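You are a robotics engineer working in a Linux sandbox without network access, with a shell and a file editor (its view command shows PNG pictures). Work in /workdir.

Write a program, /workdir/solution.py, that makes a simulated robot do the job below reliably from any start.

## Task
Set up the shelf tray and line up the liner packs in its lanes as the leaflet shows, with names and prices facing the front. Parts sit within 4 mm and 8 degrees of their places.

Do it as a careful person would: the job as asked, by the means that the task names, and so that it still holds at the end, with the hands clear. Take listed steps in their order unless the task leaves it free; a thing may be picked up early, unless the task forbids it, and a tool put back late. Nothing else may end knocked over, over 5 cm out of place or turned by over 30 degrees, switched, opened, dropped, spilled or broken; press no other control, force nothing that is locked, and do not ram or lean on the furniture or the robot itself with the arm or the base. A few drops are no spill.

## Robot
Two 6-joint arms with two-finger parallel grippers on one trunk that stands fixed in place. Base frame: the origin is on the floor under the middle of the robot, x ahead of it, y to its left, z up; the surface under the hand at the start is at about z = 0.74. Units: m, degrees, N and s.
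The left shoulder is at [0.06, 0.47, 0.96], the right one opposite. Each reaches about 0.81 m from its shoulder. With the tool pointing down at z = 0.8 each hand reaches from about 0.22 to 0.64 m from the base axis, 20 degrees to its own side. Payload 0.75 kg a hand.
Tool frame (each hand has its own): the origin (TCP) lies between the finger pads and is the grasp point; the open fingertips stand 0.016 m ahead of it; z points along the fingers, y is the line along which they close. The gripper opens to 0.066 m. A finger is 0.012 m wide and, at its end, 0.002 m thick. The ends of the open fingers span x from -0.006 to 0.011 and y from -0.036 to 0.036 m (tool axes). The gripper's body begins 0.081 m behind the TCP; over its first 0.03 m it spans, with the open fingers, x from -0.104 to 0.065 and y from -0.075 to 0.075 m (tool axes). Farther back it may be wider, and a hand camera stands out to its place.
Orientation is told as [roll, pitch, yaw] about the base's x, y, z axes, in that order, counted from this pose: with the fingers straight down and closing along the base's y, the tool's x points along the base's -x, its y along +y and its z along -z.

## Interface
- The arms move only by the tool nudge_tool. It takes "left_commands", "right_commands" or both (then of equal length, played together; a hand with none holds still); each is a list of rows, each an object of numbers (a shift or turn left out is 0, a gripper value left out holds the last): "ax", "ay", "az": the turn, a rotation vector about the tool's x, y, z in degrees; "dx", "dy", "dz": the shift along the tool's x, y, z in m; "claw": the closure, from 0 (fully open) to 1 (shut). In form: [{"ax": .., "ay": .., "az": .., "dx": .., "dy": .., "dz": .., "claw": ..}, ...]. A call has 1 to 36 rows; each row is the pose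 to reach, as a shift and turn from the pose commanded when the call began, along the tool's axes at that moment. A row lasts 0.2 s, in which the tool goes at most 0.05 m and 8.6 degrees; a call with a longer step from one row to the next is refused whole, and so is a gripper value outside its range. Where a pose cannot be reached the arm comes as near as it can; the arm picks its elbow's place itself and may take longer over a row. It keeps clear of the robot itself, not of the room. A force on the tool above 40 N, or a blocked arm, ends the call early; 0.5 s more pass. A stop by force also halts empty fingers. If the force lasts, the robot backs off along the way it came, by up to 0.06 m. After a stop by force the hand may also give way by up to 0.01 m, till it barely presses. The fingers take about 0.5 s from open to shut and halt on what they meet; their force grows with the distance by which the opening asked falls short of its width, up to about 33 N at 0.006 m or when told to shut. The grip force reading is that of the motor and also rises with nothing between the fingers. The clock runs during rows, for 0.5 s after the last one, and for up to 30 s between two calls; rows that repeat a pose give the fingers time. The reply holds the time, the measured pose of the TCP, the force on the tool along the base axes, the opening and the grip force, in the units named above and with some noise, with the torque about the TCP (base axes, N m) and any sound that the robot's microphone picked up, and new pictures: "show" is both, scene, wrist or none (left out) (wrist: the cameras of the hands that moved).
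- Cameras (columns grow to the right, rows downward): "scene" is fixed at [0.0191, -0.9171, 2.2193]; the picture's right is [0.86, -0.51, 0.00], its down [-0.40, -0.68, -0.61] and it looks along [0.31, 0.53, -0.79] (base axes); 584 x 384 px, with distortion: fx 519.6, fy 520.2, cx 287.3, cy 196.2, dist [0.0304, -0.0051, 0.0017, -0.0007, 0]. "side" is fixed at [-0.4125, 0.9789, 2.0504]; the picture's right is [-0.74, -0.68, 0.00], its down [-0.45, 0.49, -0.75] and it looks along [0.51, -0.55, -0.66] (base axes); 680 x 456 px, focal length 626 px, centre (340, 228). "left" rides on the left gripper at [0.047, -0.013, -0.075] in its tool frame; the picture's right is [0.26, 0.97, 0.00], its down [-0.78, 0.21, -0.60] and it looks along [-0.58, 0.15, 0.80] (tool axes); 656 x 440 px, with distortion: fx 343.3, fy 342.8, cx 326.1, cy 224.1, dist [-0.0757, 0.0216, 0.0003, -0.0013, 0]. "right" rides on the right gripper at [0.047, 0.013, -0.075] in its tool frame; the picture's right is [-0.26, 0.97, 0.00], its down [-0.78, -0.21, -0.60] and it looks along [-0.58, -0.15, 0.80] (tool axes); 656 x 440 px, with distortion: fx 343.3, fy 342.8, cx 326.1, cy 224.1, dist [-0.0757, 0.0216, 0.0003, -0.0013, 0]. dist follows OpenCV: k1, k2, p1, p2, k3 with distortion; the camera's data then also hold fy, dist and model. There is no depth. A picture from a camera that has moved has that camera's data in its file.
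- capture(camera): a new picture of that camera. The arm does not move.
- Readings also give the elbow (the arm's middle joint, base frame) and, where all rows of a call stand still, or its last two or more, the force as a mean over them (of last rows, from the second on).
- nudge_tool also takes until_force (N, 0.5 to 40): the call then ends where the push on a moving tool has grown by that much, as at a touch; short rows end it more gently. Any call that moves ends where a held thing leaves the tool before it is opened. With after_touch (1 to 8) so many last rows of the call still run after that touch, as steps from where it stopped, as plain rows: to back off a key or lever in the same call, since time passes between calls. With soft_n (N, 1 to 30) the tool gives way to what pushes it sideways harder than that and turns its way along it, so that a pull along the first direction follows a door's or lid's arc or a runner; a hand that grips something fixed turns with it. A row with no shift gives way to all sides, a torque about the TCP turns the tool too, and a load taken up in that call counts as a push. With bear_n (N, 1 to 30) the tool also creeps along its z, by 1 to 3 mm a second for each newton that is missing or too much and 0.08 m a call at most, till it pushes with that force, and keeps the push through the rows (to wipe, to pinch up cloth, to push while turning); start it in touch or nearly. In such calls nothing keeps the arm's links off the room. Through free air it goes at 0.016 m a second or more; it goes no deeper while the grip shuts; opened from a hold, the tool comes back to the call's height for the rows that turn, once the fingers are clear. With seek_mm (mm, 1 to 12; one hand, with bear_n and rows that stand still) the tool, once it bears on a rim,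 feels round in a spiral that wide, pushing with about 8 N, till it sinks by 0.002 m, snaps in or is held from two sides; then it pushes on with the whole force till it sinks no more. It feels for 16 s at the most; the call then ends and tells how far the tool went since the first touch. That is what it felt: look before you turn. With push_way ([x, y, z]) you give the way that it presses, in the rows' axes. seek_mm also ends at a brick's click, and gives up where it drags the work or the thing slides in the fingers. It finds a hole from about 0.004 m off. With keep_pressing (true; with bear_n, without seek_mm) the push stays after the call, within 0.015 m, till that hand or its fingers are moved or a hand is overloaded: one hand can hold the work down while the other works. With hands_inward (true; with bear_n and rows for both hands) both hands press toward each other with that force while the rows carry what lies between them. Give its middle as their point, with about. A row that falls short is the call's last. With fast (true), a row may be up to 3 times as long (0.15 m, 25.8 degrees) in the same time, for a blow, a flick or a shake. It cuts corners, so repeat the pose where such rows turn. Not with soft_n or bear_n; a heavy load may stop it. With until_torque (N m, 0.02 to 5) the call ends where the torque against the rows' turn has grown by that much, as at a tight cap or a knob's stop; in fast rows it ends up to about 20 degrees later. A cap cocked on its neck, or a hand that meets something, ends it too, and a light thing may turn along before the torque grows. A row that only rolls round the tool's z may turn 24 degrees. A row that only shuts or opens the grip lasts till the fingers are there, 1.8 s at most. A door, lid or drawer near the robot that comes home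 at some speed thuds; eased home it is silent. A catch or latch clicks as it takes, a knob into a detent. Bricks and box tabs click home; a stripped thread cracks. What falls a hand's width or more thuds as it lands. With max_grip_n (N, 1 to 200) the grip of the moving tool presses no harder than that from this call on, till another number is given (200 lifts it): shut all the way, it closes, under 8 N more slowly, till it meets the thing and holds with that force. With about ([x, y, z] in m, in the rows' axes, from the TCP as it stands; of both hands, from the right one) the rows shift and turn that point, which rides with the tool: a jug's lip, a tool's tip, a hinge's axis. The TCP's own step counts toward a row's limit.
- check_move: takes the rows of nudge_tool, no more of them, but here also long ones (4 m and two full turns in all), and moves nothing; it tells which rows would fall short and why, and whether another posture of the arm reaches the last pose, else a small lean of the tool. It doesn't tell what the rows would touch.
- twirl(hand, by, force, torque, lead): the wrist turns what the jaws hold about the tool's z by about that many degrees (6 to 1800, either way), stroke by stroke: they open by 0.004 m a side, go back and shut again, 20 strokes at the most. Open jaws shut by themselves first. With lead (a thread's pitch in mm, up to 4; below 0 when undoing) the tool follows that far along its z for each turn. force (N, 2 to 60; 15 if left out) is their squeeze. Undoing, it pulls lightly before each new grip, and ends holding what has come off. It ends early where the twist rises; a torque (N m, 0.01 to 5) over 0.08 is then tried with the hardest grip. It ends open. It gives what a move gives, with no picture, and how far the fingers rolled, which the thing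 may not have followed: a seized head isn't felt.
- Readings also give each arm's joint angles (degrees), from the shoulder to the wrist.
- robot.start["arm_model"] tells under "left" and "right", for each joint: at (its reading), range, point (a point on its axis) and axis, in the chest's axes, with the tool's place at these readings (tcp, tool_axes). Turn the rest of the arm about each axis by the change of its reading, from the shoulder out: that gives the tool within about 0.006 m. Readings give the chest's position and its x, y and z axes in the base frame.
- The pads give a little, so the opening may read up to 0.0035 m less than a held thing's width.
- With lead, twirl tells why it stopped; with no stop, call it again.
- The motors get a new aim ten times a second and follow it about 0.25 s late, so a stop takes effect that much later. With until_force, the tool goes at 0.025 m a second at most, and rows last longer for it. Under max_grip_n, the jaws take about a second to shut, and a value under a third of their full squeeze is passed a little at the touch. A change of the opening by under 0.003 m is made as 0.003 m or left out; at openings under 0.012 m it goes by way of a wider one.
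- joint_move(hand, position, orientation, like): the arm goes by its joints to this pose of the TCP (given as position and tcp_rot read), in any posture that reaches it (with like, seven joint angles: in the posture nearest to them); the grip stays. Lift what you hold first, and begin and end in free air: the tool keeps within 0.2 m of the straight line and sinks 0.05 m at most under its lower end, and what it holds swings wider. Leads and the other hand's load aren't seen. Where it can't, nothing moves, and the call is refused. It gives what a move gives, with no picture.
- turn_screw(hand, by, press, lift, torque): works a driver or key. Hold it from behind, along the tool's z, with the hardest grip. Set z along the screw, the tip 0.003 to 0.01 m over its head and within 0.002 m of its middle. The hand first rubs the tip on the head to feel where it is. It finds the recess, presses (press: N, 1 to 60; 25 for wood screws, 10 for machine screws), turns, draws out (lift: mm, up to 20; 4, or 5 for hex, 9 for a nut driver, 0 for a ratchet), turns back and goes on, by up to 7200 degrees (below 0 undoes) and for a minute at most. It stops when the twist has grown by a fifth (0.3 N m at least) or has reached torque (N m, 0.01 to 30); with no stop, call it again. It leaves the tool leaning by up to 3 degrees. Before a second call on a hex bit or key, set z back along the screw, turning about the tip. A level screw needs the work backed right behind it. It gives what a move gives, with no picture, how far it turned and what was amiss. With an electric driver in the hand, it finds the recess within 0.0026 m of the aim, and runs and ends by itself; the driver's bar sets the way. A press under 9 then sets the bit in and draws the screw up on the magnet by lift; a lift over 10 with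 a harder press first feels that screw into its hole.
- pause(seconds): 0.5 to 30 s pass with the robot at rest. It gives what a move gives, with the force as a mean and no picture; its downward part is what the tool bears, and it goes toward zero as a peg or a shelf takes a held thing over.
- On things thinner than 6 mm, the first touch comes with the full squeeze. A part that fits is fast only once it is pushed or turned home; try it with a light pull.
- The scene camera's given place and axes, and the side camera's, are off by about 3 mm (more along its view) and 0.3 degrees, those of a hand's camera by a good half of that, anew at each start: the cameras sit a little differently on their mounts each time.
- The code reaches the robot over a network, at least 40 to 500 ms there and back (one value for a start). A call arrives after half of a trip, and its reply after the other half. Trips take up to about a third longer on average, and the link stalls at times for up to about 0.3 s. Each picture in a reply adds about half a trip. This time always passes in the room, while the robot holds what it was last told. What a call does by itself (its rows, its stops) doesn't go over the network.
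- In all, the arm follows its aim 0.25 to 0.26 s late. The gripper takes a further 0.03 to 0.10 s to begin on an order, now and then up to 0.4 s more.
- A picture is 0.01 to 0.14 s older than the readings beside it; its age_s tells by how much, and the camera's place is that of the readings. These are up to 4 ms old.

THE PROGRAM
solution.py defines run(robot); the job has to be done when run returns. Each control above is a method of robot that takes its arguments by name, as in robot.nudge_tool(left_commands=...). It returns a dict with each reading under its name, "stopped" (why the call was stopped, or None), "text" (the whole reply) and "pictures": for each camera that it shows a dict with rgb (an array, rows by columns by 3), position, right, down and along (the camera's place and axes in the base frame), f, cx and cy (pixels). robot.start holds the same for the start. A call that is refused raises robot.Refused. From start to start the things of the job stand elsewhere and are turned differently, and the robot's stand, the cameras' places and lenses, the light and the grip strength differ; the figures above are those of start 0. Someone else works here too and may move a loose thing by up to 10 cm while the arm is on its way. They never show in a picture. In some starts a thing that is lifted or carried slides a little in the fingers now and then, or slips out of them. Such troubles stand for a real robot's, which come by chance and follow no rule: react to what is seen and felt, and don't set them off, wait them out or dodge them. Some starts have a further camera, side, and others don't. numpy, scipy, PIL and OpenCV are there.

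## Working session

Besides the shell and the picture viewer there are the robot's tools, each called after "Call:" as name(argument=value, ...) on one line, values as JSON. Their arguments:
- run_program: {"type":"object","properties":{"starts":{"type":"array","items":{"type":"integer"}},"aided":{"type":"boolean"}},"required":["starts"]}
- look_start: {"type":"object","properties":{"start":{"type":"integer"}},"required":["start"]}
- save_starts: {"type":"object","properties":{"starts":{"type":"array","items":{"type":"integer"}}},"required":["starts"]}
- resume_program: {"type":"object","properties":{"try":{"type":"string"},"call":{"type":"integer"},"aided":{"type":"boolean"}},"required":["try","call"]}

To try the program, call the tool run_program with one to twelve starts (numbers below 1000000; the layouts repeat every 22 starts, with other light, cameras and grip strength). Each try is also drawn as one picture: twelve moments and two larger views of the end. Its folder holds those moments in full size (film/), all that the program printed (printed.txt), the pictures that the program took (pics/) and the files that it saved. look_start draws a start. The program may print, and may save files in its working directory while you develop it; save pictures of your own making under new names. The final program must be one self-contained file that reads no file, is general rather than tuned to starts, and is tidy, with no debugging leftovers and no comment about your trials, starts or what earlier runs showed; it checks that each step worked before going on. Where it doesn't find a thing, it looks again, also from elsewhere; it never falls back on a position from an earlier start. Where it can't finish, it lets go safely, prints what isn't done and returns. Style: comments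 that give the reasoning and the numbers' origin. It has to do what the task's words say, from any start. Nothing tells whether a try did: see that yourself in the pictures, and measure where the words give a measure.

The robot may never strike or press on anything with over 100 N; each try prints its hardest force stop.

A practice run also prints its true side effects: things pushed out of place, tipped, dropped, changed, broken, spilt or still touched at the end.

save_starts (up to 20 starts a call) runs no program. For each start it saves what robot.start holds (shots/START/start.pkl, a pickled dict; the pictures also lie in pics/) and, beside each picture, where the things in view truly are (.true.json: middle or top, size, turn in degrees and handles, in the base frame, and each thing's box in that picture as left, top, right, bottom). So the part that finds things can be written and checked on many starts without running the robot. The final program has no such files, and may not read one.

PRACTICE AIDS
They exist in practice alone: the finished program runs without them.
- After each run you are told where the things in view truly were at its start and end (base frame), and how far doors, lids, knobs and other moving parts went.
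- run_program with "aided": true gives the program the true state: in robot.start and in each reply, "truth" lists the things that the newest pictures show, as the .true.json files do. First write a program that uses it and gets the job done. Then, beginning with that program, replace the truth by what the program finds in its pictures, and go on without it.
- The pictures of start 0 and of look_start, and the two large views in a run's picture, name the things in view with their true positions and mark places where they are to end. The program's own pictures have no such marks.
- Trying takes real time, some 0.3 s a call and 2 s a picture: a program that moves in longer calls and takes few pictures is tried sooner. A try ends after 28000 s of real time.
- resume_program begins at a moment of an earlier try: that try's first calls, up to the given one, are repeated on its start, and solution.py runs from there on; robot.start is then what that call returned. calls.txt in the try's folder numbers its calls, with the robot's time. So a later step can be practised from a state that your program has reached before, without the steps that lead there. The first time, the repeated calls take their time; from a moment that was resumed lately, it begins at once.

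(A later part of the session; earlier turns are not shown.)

Call:
run_program(starts=[1,5,6,7,8,9], aided=true)

```text
start 1: the program ran to its end; ended at 1286 s after 478 calls; force stops 0; side effects: none; picture: runs/026_start1/film.png
truly, at the start (base frame, m): lane divider middle [0.588, -0.16, 0.769], turned -90.0 degrees; lane divider middle [0.588, -0.21, 0.769], turned -90.0 degrees; lane divider middle [0.588, -0.26, 0.769], turned -90.0 degrees; tall back plate middle [0.588, -0.314, 0.783], turned 0.0 degrees; low front fence middle [0.588, -0.37, 0.767], turned 0.0 degrees; plain liner pack middle [0.656, 0.391, 0.778], turned 136.0 degrees; plain liner pack middle [0.658, 0.165, 0.778], turned -86.0 degrees; plain liner pack middle [0.561, 0.28, 0.778], turned 83.0 degrees; plain liner pack middle [0.448, 0.27, 0.778], turned -93.0 degrees; price ticket middle [0.418, -0.31, 0.766], turned -90.0 degrees; rose liner pack middle [0.658, 0.27, 0.778], turned -96.0 degrees; rose liner pack middle [0.569, 0.384, 0.778], turned 87.0 degrees; rose liner pack middle [0.553, 0.165, 0.778], turned -91.0 degrees; rose liner pack middle [0.448, 0.165, 0.778], turned -96.0 degrees; price ticket middle [0.418, -0.2, 0.766], turned -90.0 degrees; shelf tray middle [0.55, 0.0, 0.757], turned -90.0 degrees
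truly, at the end (base frame, m): lane divider middle [0.438, 0.087, 0.775], turned -90.0 degrees; lane divider middle [0.588, -0.21, 0.769], turned -90.0 degrees; lane divider middle [0.588, -0.26, 0.769], turned -90.0 degrees; tall back plate middle [0.566, -0.001, 0.789], turned 90.0 degrees; low front fence middle [0.588, -0.37, 0.767], turned 0.0 degrees; plain liner pack middle [0.656, 0.391, 0.778], turned 136.0 degrees; plain liner pack middle [0.658, 0.165, 0.778], turned -86.0 degrees; plain liner pack middle [0.561, 0.28, 0.778], turned 83.0 degrees; plain liner pack middle [0.448, 0.27, 0.778], turned -93.0 degrees; price ticket middle [0.418, -0.31, 0.766], turned -90.0 degrees; rose liner pack middle [0.658, 0.27, 0.778], turned -96.0 degrees; rose liner pack middle [0.569, 0.384, 0.778], turned 87.0 degrees; rose liner pack middle [0.553, 0.165, 0.778], turned -91.0 degrees; rose liner pack middle [0.448, 0.165, 0.778], turned -96.0 degrees; price ticket middle [0.418, -0.2, 0.766], turned -90.0 degrees; security tag middle [0.248, -0.69, 0.75], turned -110.0 degrees
17]     fit plain ticket BAD 0.45 n=9 moved [ 0.  -0.6 -0.   0.   0.  -8.7] sd [7.6 0.8 0.2 1.  0.1 1.9]
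[117]     fit plain ticket BAD 0.00 n=0 moved [0. 0. 0. 0. 0. 0.] sd [9.9 5.6 0.2 1.  0.1 9.5]
[117]     fit plain ticket BAD 0.55 n=11 moved [ 1.5 -1.1  0.   0.   0.  -9.8] sd [1.9 0.7 0.2 1.  0.1 1.6]
[117]     fit plain ticket BAD 0.00 n=0 moved [  1.4   9.6  -0.   -0.2   0.  -11.9] sd [9.9 6.4 0.2 1.  0.1 9.5]
[117]     fit plain ticket BAD 0.00 n=0 moved [0. 0. 0. 0. 0. 0.] sd [8.8 5.6 0.2 1.  0.1 9. ]
[117]     fit plain ticket BAD 0.00 n=0 moved [0. 0. 0. 0. 0. 0.] sd [15.4  6.7  0.2  1.   0.1  5. ]
[164] survey -> 14 missing ['divider']
[185] tray off goal by [-0.1 -2.5 -0.2 -0.  -0.  -0.1]
[185] grasp R back plate[590,-313,748,1] tip [ 0.  0. 46.] tilt 0 lean 0 cam 0.0
[196]  put at [-122.    -0.     5.5] tip [ 0.4 -0.  45.6] tilt -0 lean 0 cam 0.0
[207]     fit back plate BAD 0.95 n=19 moved [ 0.5 -0.  -0.  -0.  -0.   0.1] sd [1.2 1.4 2.  1.1 1.4 0.4]
[211]   released back plate[310,0,754,90] true-est [-1.9 -0.5  0.5] yaw 90.0 tilt 0
[211] grasp R back plate[310,0,754,90] tip [-57.6   0.   46. ] tilt 42 lean -0 cam 0.7
[223]  put at [137.9   0.    5.5] tip [-58.2  -0.   45.5] tilt 42 lean -0 cam 0.7
[238]   released back plate[569,-1,754,90] true-est [-3.9 -0.4  0.5] yaw 90.0 tilt 0
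[238] DONE back plate [ 0.1 -0.6 -0.4  1.4 -0.  -0.1]  t 652.1
[238] grasp R divider[590,-160,748,0] tip [ 0.  0. 22.] tilt 18 lean -0 cam 0.3
[250]  put at [ 8.  -0.   5.5] tip [-0.4 -0.  22.1] tilt 18 lean -0 cam 0.3
[262]   released divider[440,-2,754,0] true-est [-2.1  0.4  0.5] yaw -90.0 tilt 0
[262] grasp L divider[440,-2,754,0] tip [-36.8   0.   22. ] tilt 12 lean -0 cam 0.2
[275]  put at [ 8.  88.4  5.5] tip [-36.    0.   22.2] tilt 12 lean 0 cam 0.2
[291]   released divider[441,89,754,0] true-est [-2.7 -3.   0.4] yaw -90.0 tilt 4
[291] DONE divider [ 0.8  2.2  0.4 -2.4  0.1  0.3] TRUE [0.  0.6 0.5] yaw -90.0 tilt 4 t 785.9
[355] survey -> 14 missing ['divider']
[355] FREE HANDS after Stuck('no divider is to be seen')
[414] survey -> 14 missing ['divider']
[414] FREE HANDS after Stuck('no divider is to be seen')
[475] survey -> 14 missing ['divider']
[475] FREE HANDS after Stuck('no divider is to be seen')
Not finished: no divider is to be seen.
[475] FREE HANDS after None
Not in place: divider, divider, plain pack, plain pack, plain pack, plain pack, rose pack, rose pack, rose pack, rose pack, fence, plain ticket, rose ticket.
calls 478 time 1285.8 cpu 84

start 5: the program ran to its end; ended at 2250 s after 934 calls; force stops 0; side effects: none; picture: runs/026_start5/film.png
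truly, at the start (base frame, m): lane divider middle [0.588, -0.11, 0.769], turned -90.0 degrees; lane divider middle [0.588, -0.16, 0.769], turned -90.0 degrees; lane divider middle [0.588, -0.21, 0.769], turned -90.0 degrees; tall back plate middle [0.588, -0.264, 0.783], turned 0.0 degrees; low front fence middle [0.588, -0.32, 0.767], turned 0.0 degrees; plain liner pack middle [0.658, 0.425, 0.778], turned -86.0 degrees; plain liner pack middle [0.64, 0.22, 0.778], turned 49.0 degrees; plain liner pack middle [0.553, 0.329, 0.778], turned -44.0 degrees; plain liner pack middle [0.448, 0.32, 0.778], turned -93.0 degrees; price ticket middle [0.418, -0.26, 0.766], turned -90.0 degrees; rose liner pack middle [0.675, 0.312, 0.778], turned -169.0 degrees; rose liner pack middle [0.553, 0.425, 0.778], turned -92.0 degrees; rose liner pack middle [0.553, 0.215, 0.778], turned -91.0 degrees; rose liner pack middle [0.448, 0.215, 0.778], turned -96.0 degrees; price ticket middle [0.418, -0.15, 0.766], turned -90.0 degrees; security tag middle [0.248, -0.64, 0.75], turned -110.0 degrees
truly, at the end (base frame, m): lane divider middle [0.557, 0.052, 0.775], turned -90.0 degrees; lane divider middle [0.558, -0.036, 0.775], turned -90.0 degrees; lane divider middle [0.557, 0.139, 0.775], turned -90.0 degrees; tall back plate middle [0.686, 0.051, 0.789], turned 90.0 degrees; low front fence middle [0.429, 0.051, 0.773], turned 90.0 degrees; plain liner pack middle [0.526, 0.095, 0.784], turned -89.0 degrees; plain liner pack middle [0.469, 0.095, 0.784], turned -89.0 degrees; plain liner pack middle [0.586, 0.097, 0.784], turned -89.0 degrees; plain liner pack middle [0.644, 0.095, 0.784], turned -89.0 degrees; price ticket middle [0.413, 0.094, 0.772], turned -90.0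 degrees; rose liner pack middle [0.468, 0.007, 0.784], turned -90.0 degrees; rose liner pack middle [0.528, 0.007, 0.784], turned -90.0 degrees; rose liner pack middle [0.646, 0.007, 0.784], turned -90.0 degrees; rose liner pack middle [0.586, 0.007, 0.784], turned -90.0 degrees; price ticket middle [0.414, 0.007, 0.772], turned -90.0 degrees; security tag middle [0.248, -0.64, 0.75], turned -110.0 degrees
p [ 0.  0. 22.] tilt -12 lean 0 cam 0.2
[888]  put at [-136.8  -44.2    5.5] tip [-0.   0.  21.9] tilt -12 lean -0 cam 0.2
[900]     fit rose ticket BAD 0.55 n=6 moved [ 0.2 -0.5 -0.4  0.  -0.2  0. ] sd [1.8 0.8 1.7 1.1 2.  0.5]
[900]     fit rose ticket BAD 0.62 n=8 moved [ 1.6 -0.2 -0.7 -0.1 -2.  -0. ] sd [4.  1.1 3.7 1.2 6.9 0.5]
[900]    measure l False rose ticket[408,6,756,-90] held true-est [ 6.3  0.8 -0.6] yaw -90.0 tilt 0
[904]   released rose ticket[407,6,753,-90] true-est [7.1 1.5 0.5] yaw -90.0 tilt 0
[904] DONE rose ticket [-0.2  0.1  0.  -0.8 -0.  -0. ] TRUE [-0.2  1.8  0.5] yaw -90.0 tilt 0 t 2179.7
[931]     fit rose ticket BAD 1.00 n=11 moved [-0.2 -0.3 -0.  -1.4 -0.  -0.1] sd [0.8 0.9 0.5 2.  0.2 0.5]
[931]     fit rose ticket BAD 0.71 n=10 moved [-0.  -0.2  0.1 -1.  -0.9 -0.1] sd [1.4 1.1 2.2 2.4 3.1 0.6]
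[931]    measure l False rose ticket[406,6,753,-90]  true-est [7.6 0.9 0.5] yaw -90.0 tilt 0
[933] INSPECT back plate True [-0.7 -0.5  0.  -0.6  0.  -0.2] TRUE [-0.  -0.9  0.5] yaw 90.0 tilt 0
[933] INSPECT divider True [ 0.8  2.   0.3 -3.4  0.2  0.3] TRUE [ 0.  -0.4  0.5] yaw -90.0 tilt 0
[933] INSPECT divider True [ 0.5 -0.4 -0.  -1.6  0.2  0. ] TRUE [0.  1.  0.5] yaw -90.0 tilt 0
[933] INSPECT divider True [ 1.1 -0.6  0.1 -1.4  0.2 -0. ] TRUE [1.  1.4 0.5] yaw -90.0 tilt 0
[933] INSPECT plain pack True [ 0.6 -1.4 -0.2  0.  -0.   0.6] TRUE [ 0.2 -2.   1. ] yaw -89.0 tilt 0
[933] INSPECT plain pack True [-2.4 -0.6 -0.3 -0.  -0.   0.2] TRUE [-1.8 -0.8  1. ] yaw -89.0 tilt 0
[933] INSPECT plain pack True [ 0.  -1.  -0.4 -0.  -0.   0.2] TRUE [ 0.2 -1.6  1. ] yaw -89.0 tilt 0
[933] INSPECT plain pack True [-0.6 -0.1 -0.8 -0.   0.   0.5] TRUE [0.2 0.6 1. ] yaw -89.0 tilt 0
[933] INSPECT rose pack True [ 0.5 -0.9 -0.6  0.   0.1  0.7] TRUE [-0.2  0.   1. ] yaw -90.0 tilt 0
[933] INSPECT rose pack True [-0.1 -1.8 -0.7 -0.1  0.   0.5] TRUE [-0.2 -0.8  1. ] yaw -90.0 tilt 0
[933] INSPECT rose pack True [-0.3 -0.2 -0.8 -0.   0.  -0.3] TRUE [-0.2  0.4  1. ] yaw -90.0 tilt 0
[933] INSPECT rose pack True [-0.2 -0.1 -0.6 -0.1  0.1  0.1] TRUE [-0.2 -0.4  1. ] yaw -90.0 tilt 0
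[933] INSPECT fence True [ 0.3 -1.4 -0.5  5.1  0.  -0.1] TRUE [0.  2.  0.5] yaw 90.0 tilt 5
[933] INSPECT plain ticket True [ 1.1  0.5 -0.6 -0.2 -0.  -0.1] TRUE [1.2 0.8 0.5] yaw -90.0 tilt 0
[933] INSPECT rose ticket True [-0.9  0.6 -0.5 -0.3 -0.1 -0. ] TRUE [-0.2  1.8  0.5] yaw -90.0 tilt 0
[933] FREE HANDS after None
All parts are in their places.
calls 934 time 2249.8 cpu 77

start 6: the program ran to its end; ended at 2658 s after 1034 calls; force stops 0; side effects: none; picture: runs/026_start6/film.png
truly, at the start (base frame, m): lane divider middle [0.588, -0.11, 0.769], turned -90.0 degrees; lane divider middle [0.588, -0.16, 0.769], turned -90.0 degrees; lane divider middle [0.588, -0.21, 0.769], turned -90.0 degrees; tall back plate middle [0.588, -0.264, 0.783], turned 0.0 degrees; low front fence middle [0.588, -0.32, 0.767], turned 0.0 degrees; plain liner pack middle [0.658, 0.425, 0.778], turned -86.0 degrees; plain liner pack middle [0.658, 0.215, 0.778], turned -86.0 degrees; plain liner pack middle [0.553, 0.32, 0.778], turned -90.0 degrees; plain liner pack middle [0.448, 0.32, 0.778], turned -93.0 degrees; price ticket middle [0.418, -0.26, 0.766], turned -90.0 degrees; rose liner pack middle [0.658, 0.32, 0.778], turned -96.0 degrees; rose liner pack middle [0.553, 0.425, 0.778], turned -92.0 degrees; rose liner pack middle [0.572, 0.226, 0.778], turned -149.0 degrees; rose liner pack middle [0.448, 0.215, 0.778], turned -96.0 degrees; price ticket middle [0.418, -0.15, 0.766], turned -90.0 degrees
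truly, at the end (base frame, m): lane divider middle [0.56, 0.05, 0.775], turned -90.0 degrees; lane divider middle [0.559, -0.038, 0.775], turned -90.0 degrees; lane divider middle [0.56, 0.138, 0.775], turned -91.0 degrees; tall back plate middle [0.688, 0.048, 0.789], turned 90.0 degrees; low front fence middle [0.43, 0.051, 0.773], turned 90.0 degrees; plain liner pack middle [0.529, 0.095, 0.784], turned -90.0 degrees; plain liner pack middle [0.47, 0.093, 0.784], turned -90.0 degrees; plain liner pack middle [0.648, 0.093, 0.784], turned -90.0 degrees; plain liner pack middle [0.588, 0.092, 0.784], turned -90.0 degrees; price ticket middle [0.415, 0.095, 0.772], turned -90.0 degrees; rose liner pack middle [0.47, 0.006, 0.784], turned -90.0 degrees; rose liner pack middle [0.528, 0.006, 0.784], turned -91.0 degrees; rose liner pack middle [0.648, 0.005, 0.784], turned -91.0 degrees; rose liner pack middle [0.587, 0.007, 0.784], turned -90.0 degrees; price ticket middle [0.414, 0.008, 0.772], turned -90.0 degrees; security tag middle [0.248, -0.64, 0.75], turned -110.0 degrees
0.0 tilt 0
[983] DONE plain ticket [-0.5  0.4 -0.3 -0.6 -0.1 -0. ] TRUE [-0.8  0.8  0.5] yaw -90.0 tilt 0 t 2521.8
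[983] grasp R rose ticket[410,-145,748,-90] tip [ 0.  0. 22.] tilt -12 lean 0 cam 0.2
[994]  put at [-136.8  -44.2    5.5] tip [-0.2  0.  22.8] tilt -12 lean -0 cam 0.2
[1002]     fit rose ticket BAD 0.85 n=11 moved [-0.1 -0.  -0.3  0.  -0.2  0. ] sd [1.8 0.8 1.6 1.1 1.9 0.5]
[1002]     fit rose ticket BAD 0.83 n=10 moved [ 0.6 -0.  -0.1 -0.  -1.8  0. ] sd [3.7 1.1 3.2 1.2 6.  0.5]
[1002]    measure l False rose ticket[407,13,754,-90] held true-est [ 7.2 -4.7 -0.1] yaw -90.0 tilt 0
[1006]   released rose ticket[406,13,753,-91] true-est [ 7.6 -4.9  0.5] yaw -90.0 tilt 0
[1006] DONE rose ticket [-0.2  0.4 -0.2 -0.5 -0.1 -0.1] TRUE [-2.2 -0.2  0.5] yaw -90.0 tilt 0 t 2583.7
[1033]     fit rose ticket BAD 1.00 n=11 moved [-0.3 -0.   0.  -0.4 -0.  -0.1] sd [0.8 0.8 0.5 1.7 0.2 0.5]
[1033] INSPECT back plate True [ 0.8 -2.4 -0.9  0.7  0.1  0.4] TRUE [ 2.  -0.9  0.5] yaw 90.0 tilt 0
[1033] INSPECT divider True [ 1.1  0.4  0.4  1.4 -0.1  0.1] TRUE [ 1.  -0.4  0.5] yaw -91.0 tilt 0
[1033] INSPECT divider True [ 1.3 -0.3  0.3 -1.1 -0.   0.1] TRUE [1.  0.  0.5] yaw -90.0 tilt 0
[1033] INSPECT divider True [ 0.7 -0.1  0.6 -0.9  0.1 -0.1] TRUE [0.  0.4 0.5] yaw -90.0 tilt 0
[1033] INSPECT plain pack True [-1.4 -0.1 -1.1  0.  -0.1  0.7] TRUE [ 1.2 -0.   1. ] yaw -90.0 tilt 0
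[1033] INSPECT plain pack True [ 0.4 -0.5 -0.9  0.  -0.1  0.3] TRUE [ 2.2 -0.8  1. ] yaw -90.0 tilt 0
[1033] INSPECT plain pack True [-1.8 -0.8 -0.5  0.  -0.1  0.6] TRUE [-0.8 -0.6  1. ] yaw -90.0 tilt 0
[1033] INSPECT plain pack True [ 0.7 -1.1 -0.4 -0.  -0.1  0.6] TRUE [ 1.2 -0.4  1. ] yaw -90.0 tilt 0
[1033] INSPECT rose pack True [-0.1  0.9 -0.6 -0.  -0.1  1.2] TRUE [ 0.8 -0.   1. ] yaw -91.0 tilt 0
[1033] INSPECT rose pack True [-1.8 -1.4 -0.5 -0.  -0.1  0.5] TRUE [-1.2 -1.8  1. ] yaw -90.0 tilt 0
[1033] INSPECT rose pack True [-0.5 -0.9 -0.5 -0.1 -0.1 -0.2] TRUE [-0.2 -1.6  1. ] yaw -91.0 tilt 0
[1033] INSPECT rose pack True [-0.1  0.4 -0.2 -0.1 -0.1  0.1] TRUE [-0.2 -0.4  1. ] yaw -90.0 tilt 0
[1033] INSPECT fence True [ 0.2 -1.4 -0.2  4.8  0.1 -0.1] TRUE [-1.   1.   0.5] yaw 90.0 tilt 5
[1033] INSPECT plain ticket True [ 0.2  0.4 -0.3 -0.  -0.1 -0.1] TRUE [-0.8  0.8  0.5] yaw -90.0 tilt 0
[1033] INSPECT rose ticket True [-0.6  0.3 -0.  -0.3 -0.8 -0.2] TRUE [-2.2 -0.2  0.5] yaw -90.0 tilt 0
[1033] FREE HANDS after None
All parts are in their places.
calls 1034 time 2657.9 cpu 82

start 7: the program ran to its end; ended at 2176 s after 904 calls; force stops 1, the hardest at 40 N; side effects: none; picture: runs/026_start7/film.png
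truly, at the start (base frame, m): lane divider middle [0.588, -0.11, 0.769], turned -90.0 degrees; lane divider middle [0.588, -0.16, 0.769], turned -90.0 degrees; lane divider middle [0.588, -0.21, 0.769], turned -90.0 degrees; tall back plate middle [0.588, -0.264, 0.783], turned 0.0 degrees; low front fence middle [0.588, -0.32, 0.767], turned 0.0 degrees; plain liner pack middle [0.658, 0.425, 0.778], turned -86.0 degrees; plain liner pack middle [0.645, 0.198, 0.778], turned 9.0 degrees; plain liner pack middle [0.553, 0.32, 0.778], turned -90.0 degrees; plain liner pack middle [0.448, 0.32, 0.778], turned -93.0 degrees; price ticket middle [0.418, -0.26, 0.766], turned -90.0 degrees; rose liner pack middle [0.658, 0.32, 0.778], turned -96.0 degrees; rose liner pack middle [0.55, 0.444, 0.778], turned 5.0 degrees; rose liner pack middle [0.553, 0.215, 0.778], turned -91.0 degrees; rose liner pack middle [0.448, 0.215, 0.778], turned -96.0 degrees; price ticket middle [0.418, -0.15, 0.766], turned -90.0 degrees; security tag middle [0.248, -0.64, 0.75], turned -110.0 degrees
truly, at the end (base frame, m): lane divider middle [0.559, 0.049, 0.775], turned -90.0 degrees; lane divider middle [0.559, 0.14, 0.775], turned -90.0 degrees; lane divider middle [0.559, -0.038, 0.775], turned -90.0 degrees; tall back plate middle [0.688, 0.05, 0.789], turned 90.0 degrees; low front fence middle [0.431, 0.05, 0.773], turned 90.0 degrees; plain liner pack middle [0.47, 0.094, 0.784], turned -89.0 degrees; plain liner pack middle [0.531, 0.086, 0.784], turned -86.0 degrees; plain liner pack middle [0.649, 0.09, 0.784], turned -92.0 degrees; plain liner pack middle [0.589, 0.094, 0.784], turned -89.0 degrees; price ticket middle [0.415, 0.094, 0.772], turned -90.0 degrees; rose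 liner pack middle [0.471, 0.005, 0.784], turned -90.0 degrees; rose liner pack middle [0.529, 0.006, 0.784], turned -90.0 degrees; rose liner pack middle [0.648, 0.005, 0.784], turned -91.0 degrees; rose liner pack middle [0.589, 0.005, 0.784], turned -89.0 degrees; price ticket middle [0.416, 0.006, 0.772], turned -90.0 degrees; security tag middle [0.248, -0.64, 0.75], turned -110.0 degrees
 0.   0.7 -0.6] TRUE [ 0.2 -1.8  1. ] yaw -89.0 tilt 0 t 2105.4
[893]     fit tray BAD 0.54 n=50 moved [-0.1 -0.1 -0.  -0.  -0.  -0. ] sd [0.2 0.4 0.4 0.1 0.1 0.1]
[893]     fit tray BAD 0.49 n=49 moved [ 1.3 -2.  -0.  -0.   0.  -0.9] sd [0.3 0.2 0.4 0.1 0.1 0.1]
[893]     fit tray BAD 0.45 n=44 moved [ 1.3 -2.  -0.  -0.   0.  -0.8] sd [0.3 0.2 0.4 0.1 0.1 0.1]
[899]     fit plain ticket BAD 0.00 n=0 moved [-0.4  0.1  0.  -0.   0.  -0. ] sd [0.8 1.3 0.5 2.3 0.2 0.7]
[899]     fit plain ticket BAD 0.00 n=0 moved [-0.1 -0.2  0.5 -0.2  0.1  0.1] sd [1.6 1.3 2.7 2.3 1.7 0.6]
[899]    measure l False plain ticket[415,95,754,-90]  true-est [ 0.3 -0.6  0.5] yaw -90.0 tilt 0
[903] INSPECT back plate True [-1.  -0.3 -0.3  0.8  0.1 -0.2] TRUE [-0.  -1.9  0.5] yaw 90.0 tilt 0
[903] INSPECT divider True [ 0.2  2.4 -0.6 -3.2 -0.1  0.2] TRUE [-1.   1.6  0.5] yaw -90.0 tilt 5
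[903] INSPECT divider True [-0.   0.7 -0.7 -2.5 -0.1  0.2] TRUE [-1.  -1.   0.5] yaw -90.0 tilt 5
[903] INSPECT divider True [ 0.7 -2.2  0.1  2.5 -0.1 -0. ] TRUE [-1.   0.4  0.5] yaw -90.0 tilt 0
[903] INSPECT plain pack False [ 4.4  1.7 -0.9 -0.2 -0.1 -1.6] TRUE [ 4.2 -0.   1. ] yaw -92.0 tilt 0
[903] INSPECT plain pack True [-0.1  0.4 -0.2 -0.  -0.1  0.7] TRUE [ 0.2 -0.8  1. ] yaw -89.0 tilt 0
[903] INSPECT plain pack False [ 8.1  1.1 -0.2 -0.1 -0.   4. ] TRUE [8.2 0.4 1. ] yaw -86.0 tilt 0
[903] INSPECT plain pack True [-0.1 -0.5 -0.2 -0.1 -0.  -0.4] TRUE [ 0.2 -1.4  1. ] yaw -89.0 tilt 0
[903] INSPECT rose pack True [ 0.2 -0.6 -0.4  0.  -0.1  1.6] TRUE [ 0.8 -1.   1. ] yaw -91.0 tilt 0
[903] INSPECT rose pack True [ 0.1 -0.7 -0.1  0.1 -0.1  0.5] TRUE [ 0.8 -0.8  1. ] yaw -89.0 tilt 0
[903] INSPECT rose pack True [-0.2 -0.9 -0.3 -0.1 -0.1 -0.1] TRUE [-0.2 -1.6  1. ] yaw -90.0 tilt 0
[903] INSPECT rose pack True [ 0.2 -0.  -0.3 -0.1 -0.1  0.1] TRUE [ 0.8 -0.4  1. ] yaw -90.0 tilt 0
[903] INSPECT fence True [ 0.4 -1.6 -0.2  4.5  0.   0.1] TRUE [0.  1.  0.5] yaw 90.0 tilt 5
[903] INSPECT plain ticket True [-0.2  0.4 -0.1  0.1 -0.  -0.1] TRUE [ 0.2 -0.2  0.5] yaw -90.0 tilt 0
[903] INSPECT rose ticket True [-2.8 -1.5 -0.1  2.  -0.1  0.2] TRUE [-0.2  0.8  0.5] yaw -90.0 tilt 0
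[903] FREE HANDS after Stuck('the plain pack is out of reach')
[903] FREE HANDS after Stuck('the plain pack is out of reach')
[903] FREE HANDS after Stuck('the plain pack is out of reach')
Not finished: the plain pack is out of reach.
[903] FREE HANDS after None
Not in place: plain pack, plain pack.
calls 904 time 2175.8 cpu 98

start 8: the program ran to its end; ended at 2028 s after 894 calls; force stops 0; side effects: none; picture: runs/026_start8/film.png
truly, at the start (base frame, m): lane divider middle [0.588, -0.11, 0.769], turned -90.0 degrees; lane divider middle [0.588, -0.16, 0.769], turned -90.0 degrees; lane divider middle [0.588, -0.21, 0.769], turned -90.0 degrees; tall back plate middle [0.588, -0.263, 0.783], turned 0.0 degrees; low front fence middle [0.588, -0.32, 0.767], turned 0.0 degrees; plain liner pack middle [0.657, 0.414, 0.778], turned -101.0 degrees; plain liner pack middle [0.658, 0.215, 0.778], turned -86.0 degrees; plain liner pack middle [0.54, 0.328, 0.778], turned 13.0 degrees; plain liner pack middle [0.448, 0.32, 0.778], turned -93.0 degrees; price ticket middle [0.418, -0.26, 0.766], turned -90.0 degrees; rose liner pack middle [0.658, 0.32, 0.778], turned -96.0 degrees; rose liner pack middle [0.553, 0.425, 0.778], turned -92.0 degrees; rose liner pack middle [0.553, 0.215, 0.778], turned -91.0 degrees; rose liner pack middle [0.448, 0.215, 0.778], turned -96.0 degrees; price ticket middle [0.418, -0.15, 0.766], turned -90.0 degrees; shelf tray middle [0.55, 0.05, 0.757], turned -90.0 degrees
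truly, at the end (base frame, m): lane divider middle [0.437, 0.138, 0.775], turned -90.0 degrees; lane divider middle [0.437, 0.052, 0.775], turned -90.0 degrees; lane divider middle [0.438, -0.037, 0.775], turned -90.0 degrees; tall back plate middle [0.568, 0.051, 0.789], turned 90.0 degrees; low front fence middle [0.588, -0.32, 0.767], turned 0.0 degrees; plain liner pack middle [0.41, 0.095, 0.784], turned -91.0 degrees; plain liner pack middle [0.348, 0.094, 0.784], turned -89.0 degrees; plain liner pack middle [0.466, 0.095, 0.784], turned -89.0 degrees; plain liner pack middle [0.525, 0.094, 0.784], turned -89.0 degrees; price ticket middle [0.418, -0.26, 0.766], turned -90.0 degrees; rose liner pack middle [0.348, 0.006, 0.784], turned -89.0 degrees; rose liner pack middle [0.527, 0.006, 0.784], turned -90.0 degrees; rose liner pack middle [0.467, 0.007, 0.784], turned -89.0 degrees; rose liner pack middle [0.405, 0.006, 0.784], turned -88.0 degrees; price ticket middle [0.418, -0.15, 0.766], turned -90.0 degrees; security tag middle [0.248, -0.64, 0.75], turned -110.0 degrees
t 0
[818] INSPECT plain pack True [-0.   2.5 -0.4 -0.2  0.1 -1.5] TRUE [0.2 2.4 1. ] yaw -91.0 tilt 0
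[818] INSPECT plain pack True [ 0.4 -0.3 -0.4 -0.2 -0.   0.2] TRUE [ 1.2 -0.4  1. ] yaw -89.0 tilt 0
[818] INSPECT rose pack True [ 1.   0.3 -0.9 -0.2 -0.   0.1] TRUE [ 0.8 -0.   1. ] yaw -89.0 tilt 0
[818] INSPECT rose pack False [ 0.7 -6.5 -0.4 -0.1 -0.1  2. ] TRUE [ 0.8 -5.8  1. ] yaw -88.0 tilt 0
[818] INSPECT rose pack True [-0.2  1.4 -0.7 -0.1  0.   0.2] TRUE [0.8 1.4 1. ] yaw -89.0 tilt 0
[818] INSPECT rose pack True [-0.2 -0.9 -0.5 -0.1 -0.   0.3] TRUE [ 0.8 -0.4  1. ] yaw -89.0 tilt 0
[818] grasp L rose pack[466,9,754,-87] tip [ 0.  0. 50.] tilt 24 lean -0 cam 0.4
[830]   picked False gap 53.9
[830] grasp L rose pack[465,10,753,-88] tip [ 0.  0. 50.] tilt 24 lean -0 cam 0.4
[854]   released rose pack[476,9,754,-90] true-est [-4.8 -4.3  0.9] yaw -90.0 tilt 0
[854] grasp L rose pack[476,9,754,-90] tip [ 0.  0. 50.] tilt 24 lean -0 cam 0.4
[871]   released rose pack[472,10,753,-89] true-est [-5.  -3.5  1. ] yaw -89.0 tilt 0
[871] DONE rose pack [-0.3 -0.2 -0.9 -0.1  0.   0.4] TRUE [-0.2  0.2  1. ] yaw -89.0 tilt 0 t 1975.8
[892] INSPECT back plate True [ 0.6 -1.7 -1.2  2.4  0.   0.2] TRUE [0.  1.1 0.5] yaw 90.0 tilt 5
[892] INSPECT divider True [ 1.   0.3  0.4  1.9 -0.   0.2] TRUE [ 0.  -1.4  0.5] yaw -90.0 tilt 0
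[892] INSPECT divider True [ 0.9  0.8  0.5 -6.3  0.1  0. ] TRUE [0.  1.  0.5] yaw -90.0 tilt 5
[892] INSPECT divider True [ 0.9 -1.3 -0.3 -1.6  0.1 -0. ] TRUE [1.  0.4 0.5] yaw -90.0 tilt 0
[892] INSPECT plain pack True [ 0.9 -0.6 -1.2 -0.1  0.   0.3] TRUE [ 1.2 -1.   1. ] yaw -89.0 tilt 0
[892] INSPECT plain pack True [-0.2 -0.9 -1.3 -0.1 -0.   0.1] TRUE [ 0.2 -0.8  1. ] yaw -89.0 tilt 0
[892] INSPECT plain pack True [-0.2  2.4 -0.8 -0.1  0.1 -1.3] TRUE [0.2 2.4 1. ] yaw -91.0 tilt 0
[892] INSPECT plain pack True [ 0.7 -0.3 -0.1 -0.1 -0.   0.2] TRUE [ 1.2 -0.4  1. ] yaw -89.0 tilt 0
[892] INSPECT rose pack True [ 1.2  1.1 -0.9 -0.2  0.  -0.2] TRUE [0.8 1.  1. ] yaw -90.0 tilt 0
[892] INSPECT rose pack True [-0.1 -0.4 -0.9 -0.2 -0.   0.4] TRUE [-0.2  0.2  1. ] yaw -89.0 tilt 0
[892] INSPECT rose pack False [-0.2 -2.9 -0.6 -0.2 -0.   1.4] TRUE [ 0.8 -2.6  1. ] yaw -88.0 tilt 0
[892] INSPECT rose pack True [-0.3 -0.9 -0.4 -0.2  0.   0.3] TRUE [ 0.8 -0.4  1. ] yaw -89.0 tilt 0
Not finished: some parts don't stay in their places.
[892] FREE HANDS after None
Not in place: rose pack, fence, plain ticket, rose ticket.
calls 894 time 2028.3 cpu 71

start 9: the program ran to its end; ended at 1856 s after 798 calls; force stops 0; side effects: none; picture: runs/026_start9/film.png
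truly, at the start (base frame, m): lane divider middle [0.588, -0.11, 0.769], turned -90.0 degrees; lane divider middle [0.588, -0.16, 0.769], turned -90.0 degrees; lane divider middle [0.588, -0.21, 0.769], turned -90.0 degrees; tall back plate middle [0.588, -0.264, 0.783], turned 0.0 degrees; low front fence middle [0.588, -0.32, 0.767], turned 0.0 degrees; plain liner pack middle [0.658, 0.425, 0.778], turned -86.0 degrees; plain liner pack middle [0.633, 0.197, 0.778], turned -174.0 degrees; plain liner pack middle [0.553, 0.32, 0.778], turned -90.0 degrees; plain liner pack middle [0.448, 0.32, 0.778], turned -93.0 degrees; price ticket middle [0.418, -0.26, 0.766], turned -90.0 degrees; rose liner pack middle [0.647, 0.301, 0.778], turned -177.0 degrees; rose liner pack middle [0.553, 0.425, 0.778], turned -92.0 degrees; rose liner pack middle [0.553, 0.215, 0.778], turned -91.0 degrees; rose liner pack middle [0.448, 0.215, 0.778], turned -96.0 degrees; price ticket middle [0.418, -0.15, 0.766], turned -90.0 degrees; shelf tray middle [0.55, 0.05, 0.757], turned -90.0 degrees
truly, at the end (base frame, m): lane divider middle [0.439, 0.052, 0.775], turned -90.0 degrees; lane divider middle [0.44, -0.037, 0.775], turned -90.0 degrees; lane divider middle [0.438, 0.14, 0.775], turned -90.0 degrees; tall back plate middle [0.568, 0.053, 0.789], turned 90.0 degrees; low front fence middle [0.588, -0.32, 0.767], turned 0.0 degrees; plain liner pack middle [0.351, 0.095, 0.784], turned -90.0 degrees; plain liner pack middle [0.408, 0.097, 0.784], turned -89.0 degrees; plain liner pack middle [0.466, 0.097, 0.784], turned -89.0 degrees; plain liner pack middle [0.52, 0.095, 0.784], turned -87.0 degrees; price ticket middle [0.418, -0.26, 0.766], turned -90.0 degrees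; rose liner pack middle [0.35, 0.007, 0.784], turned -89.0 degrees; rose liner pack middle [0.41, 0.008, 0.784], turned -90.0 degrees; rose liner pack middle [0.526, 0.009, 0.784], turned -89.0 degrees; rose liner pack middle [0.469, 0.007, 0.784], turned -90.0 degrees; price ticket middle [0.418, -0.15, 0.766], turned -90.0 degrees; security tag middle [0.248, -0.64, 0.75], turned -110.0 degrees

[746] INSPECT plain pack True [ 0.4  1.3 -0.2  0.  -0.1 -0.6] TRUE [1.2 0.6 1. ] yaw -90.0 tilt 0
[746] INSPECT rose pack True [ 0.3 -0.8 -0.5 -0.  -0.   0.6] TRUE [-1.2 -1.   1. ] yaw -89.0 tilt 0
[746] INSPECT rose pack True [ 1.   0.5 -0.5 -0.1 -0.  -0.4] TRUE [0.8 1.2 1. ] yaw -90.0 tilt 0
[746] INSPECT rose pack True [-0.5  1.3 -0.4 -0.  -0.1  0.3] TRUE [-0.2  1.4  1. ] yaw -89.0 tilt 0
[746] INSPECT rose pack True [-0.4  0.4 -0.3 -0.  -0.   0.3] TRUE [0.8 0.6 1. ] yaw -89.0 tilt 0
[746] grasp L back plate[565,51,756,90] tip [28.8  0.  46. ] tilt -48 lean 0 cam 0.7
[757]  put at [137.9  -0.    5.5] tip [28.6  0.  46.9] tilt -48 lean 0 cam 0.7
[771]   released back plate[564,52,754,90] true-est [2.6 1.1 0.4] yaw 90.0 tilt 2
[771] DONE back plate [ 0.4 -2.  -0.5  2.5  0.1 -0. ] TRUE [0.  2.1 0.5] yaw 90.0 tilt 5 t 1787.2
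[775]     fit tray BAD 0.64 n=95 moved [ 0.2  0.6  0.   0.   0.  -0. ] sd [0.3 0.2 0.4 0.1 0.1 0.1]
[775]     fit tray BAD 0.57 n=87 moved [ 3.7  0.7 -0.  -0.  -0.  -0.1] sd [0.3 0.2 0.4 0.1 0.1 0.1]
[775]     fit tray BAD 0.42 n=65 moved [  4.  -10.2  -0.    0.    0.   -0.7] sd [0.3 0.4 0.4 0.1 0.1 0.2]
[796] INSPECT back plate True [ 0.2 -0.9 -0.6  0.   0.1 -0.1] TRUE [-1.   0.1  0.5] yaw 90.0 tilt 2
[796] INSPECT divider True [ 0.6  0.3  0.4  1.5 -0.1  0.2] TRUE [ 0.  -0.4  0.5] yaw -90.0 tilt 0
[796] INSPECT divider True [ 0.7 -0.3  0.4 -2.   0.   0.1] TRUE [1.  0.  0.5] yaw -90.0 tilt 0
[796] INSPECT divider True [ 0.7 -3.  -0.6  3.2  0.1  0. ] TRUE [ 2.  -0.6  0.5] yaw -90.0 tilt 5
[796] INSPECT plain pack False [ 1.3 -6.8 -0.4  0.  -0.1  2.3] TRUE [ 1.2 -7.   1. ] yaw -87.0 tilt 0
[796] INSPECT plain pack True [-0.8 -1.8 -0.9  0.  -0.1 -0.4] TRUE [-0.8 -1.8  1. ] yaw -89.0 tilt 0
[796] INSPECT plain pack True [-0.9 -0.6 -0.4 -0.  -0.1 -0.2] TRUE [-0.8 -0.6  1. ] yaw -89.0 tilt 0
[796] INSPECT plain pack True [ 0.4  1.2 -0.2 -0.  -0.1 -0.5] TRUE [1.2 1.6 1. ] yaw -90.0 tilt 0
[796] INSPECT rose pack True [ 0.3 -0.9 -0.6 -0.  -0.1  0.7] TRUE [-1.2 -1.   1. ] yaw -89.0 tilt 0
[796] INSPECT rose pack True [ 0.7  0.5 -0.5 -0.1 -0.  -0.5] TRUE [0.8 1.2 1. ] yaw -90.0 tilt 0
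[796] INSPECT rose pack True [-0.6  1.3 -0.4  0.  -0.1  0.4] TRUE [-0.2  1.4  1. ] yaw -90.0 tilt 0
[796] INSPECT rose pack True [-0.6  0.2 -0.3  0.  -0.1  0.5] TRUE [0.8 0.6 1. ] yaw -89.0 tilt 0
Not finished: some parts don't stay in their places.
[796] FREE HANDS after None
Not in place: plain pack, fence, plain ticket, rose ticket.
calls 798 time 1855.7 cpu 95
```

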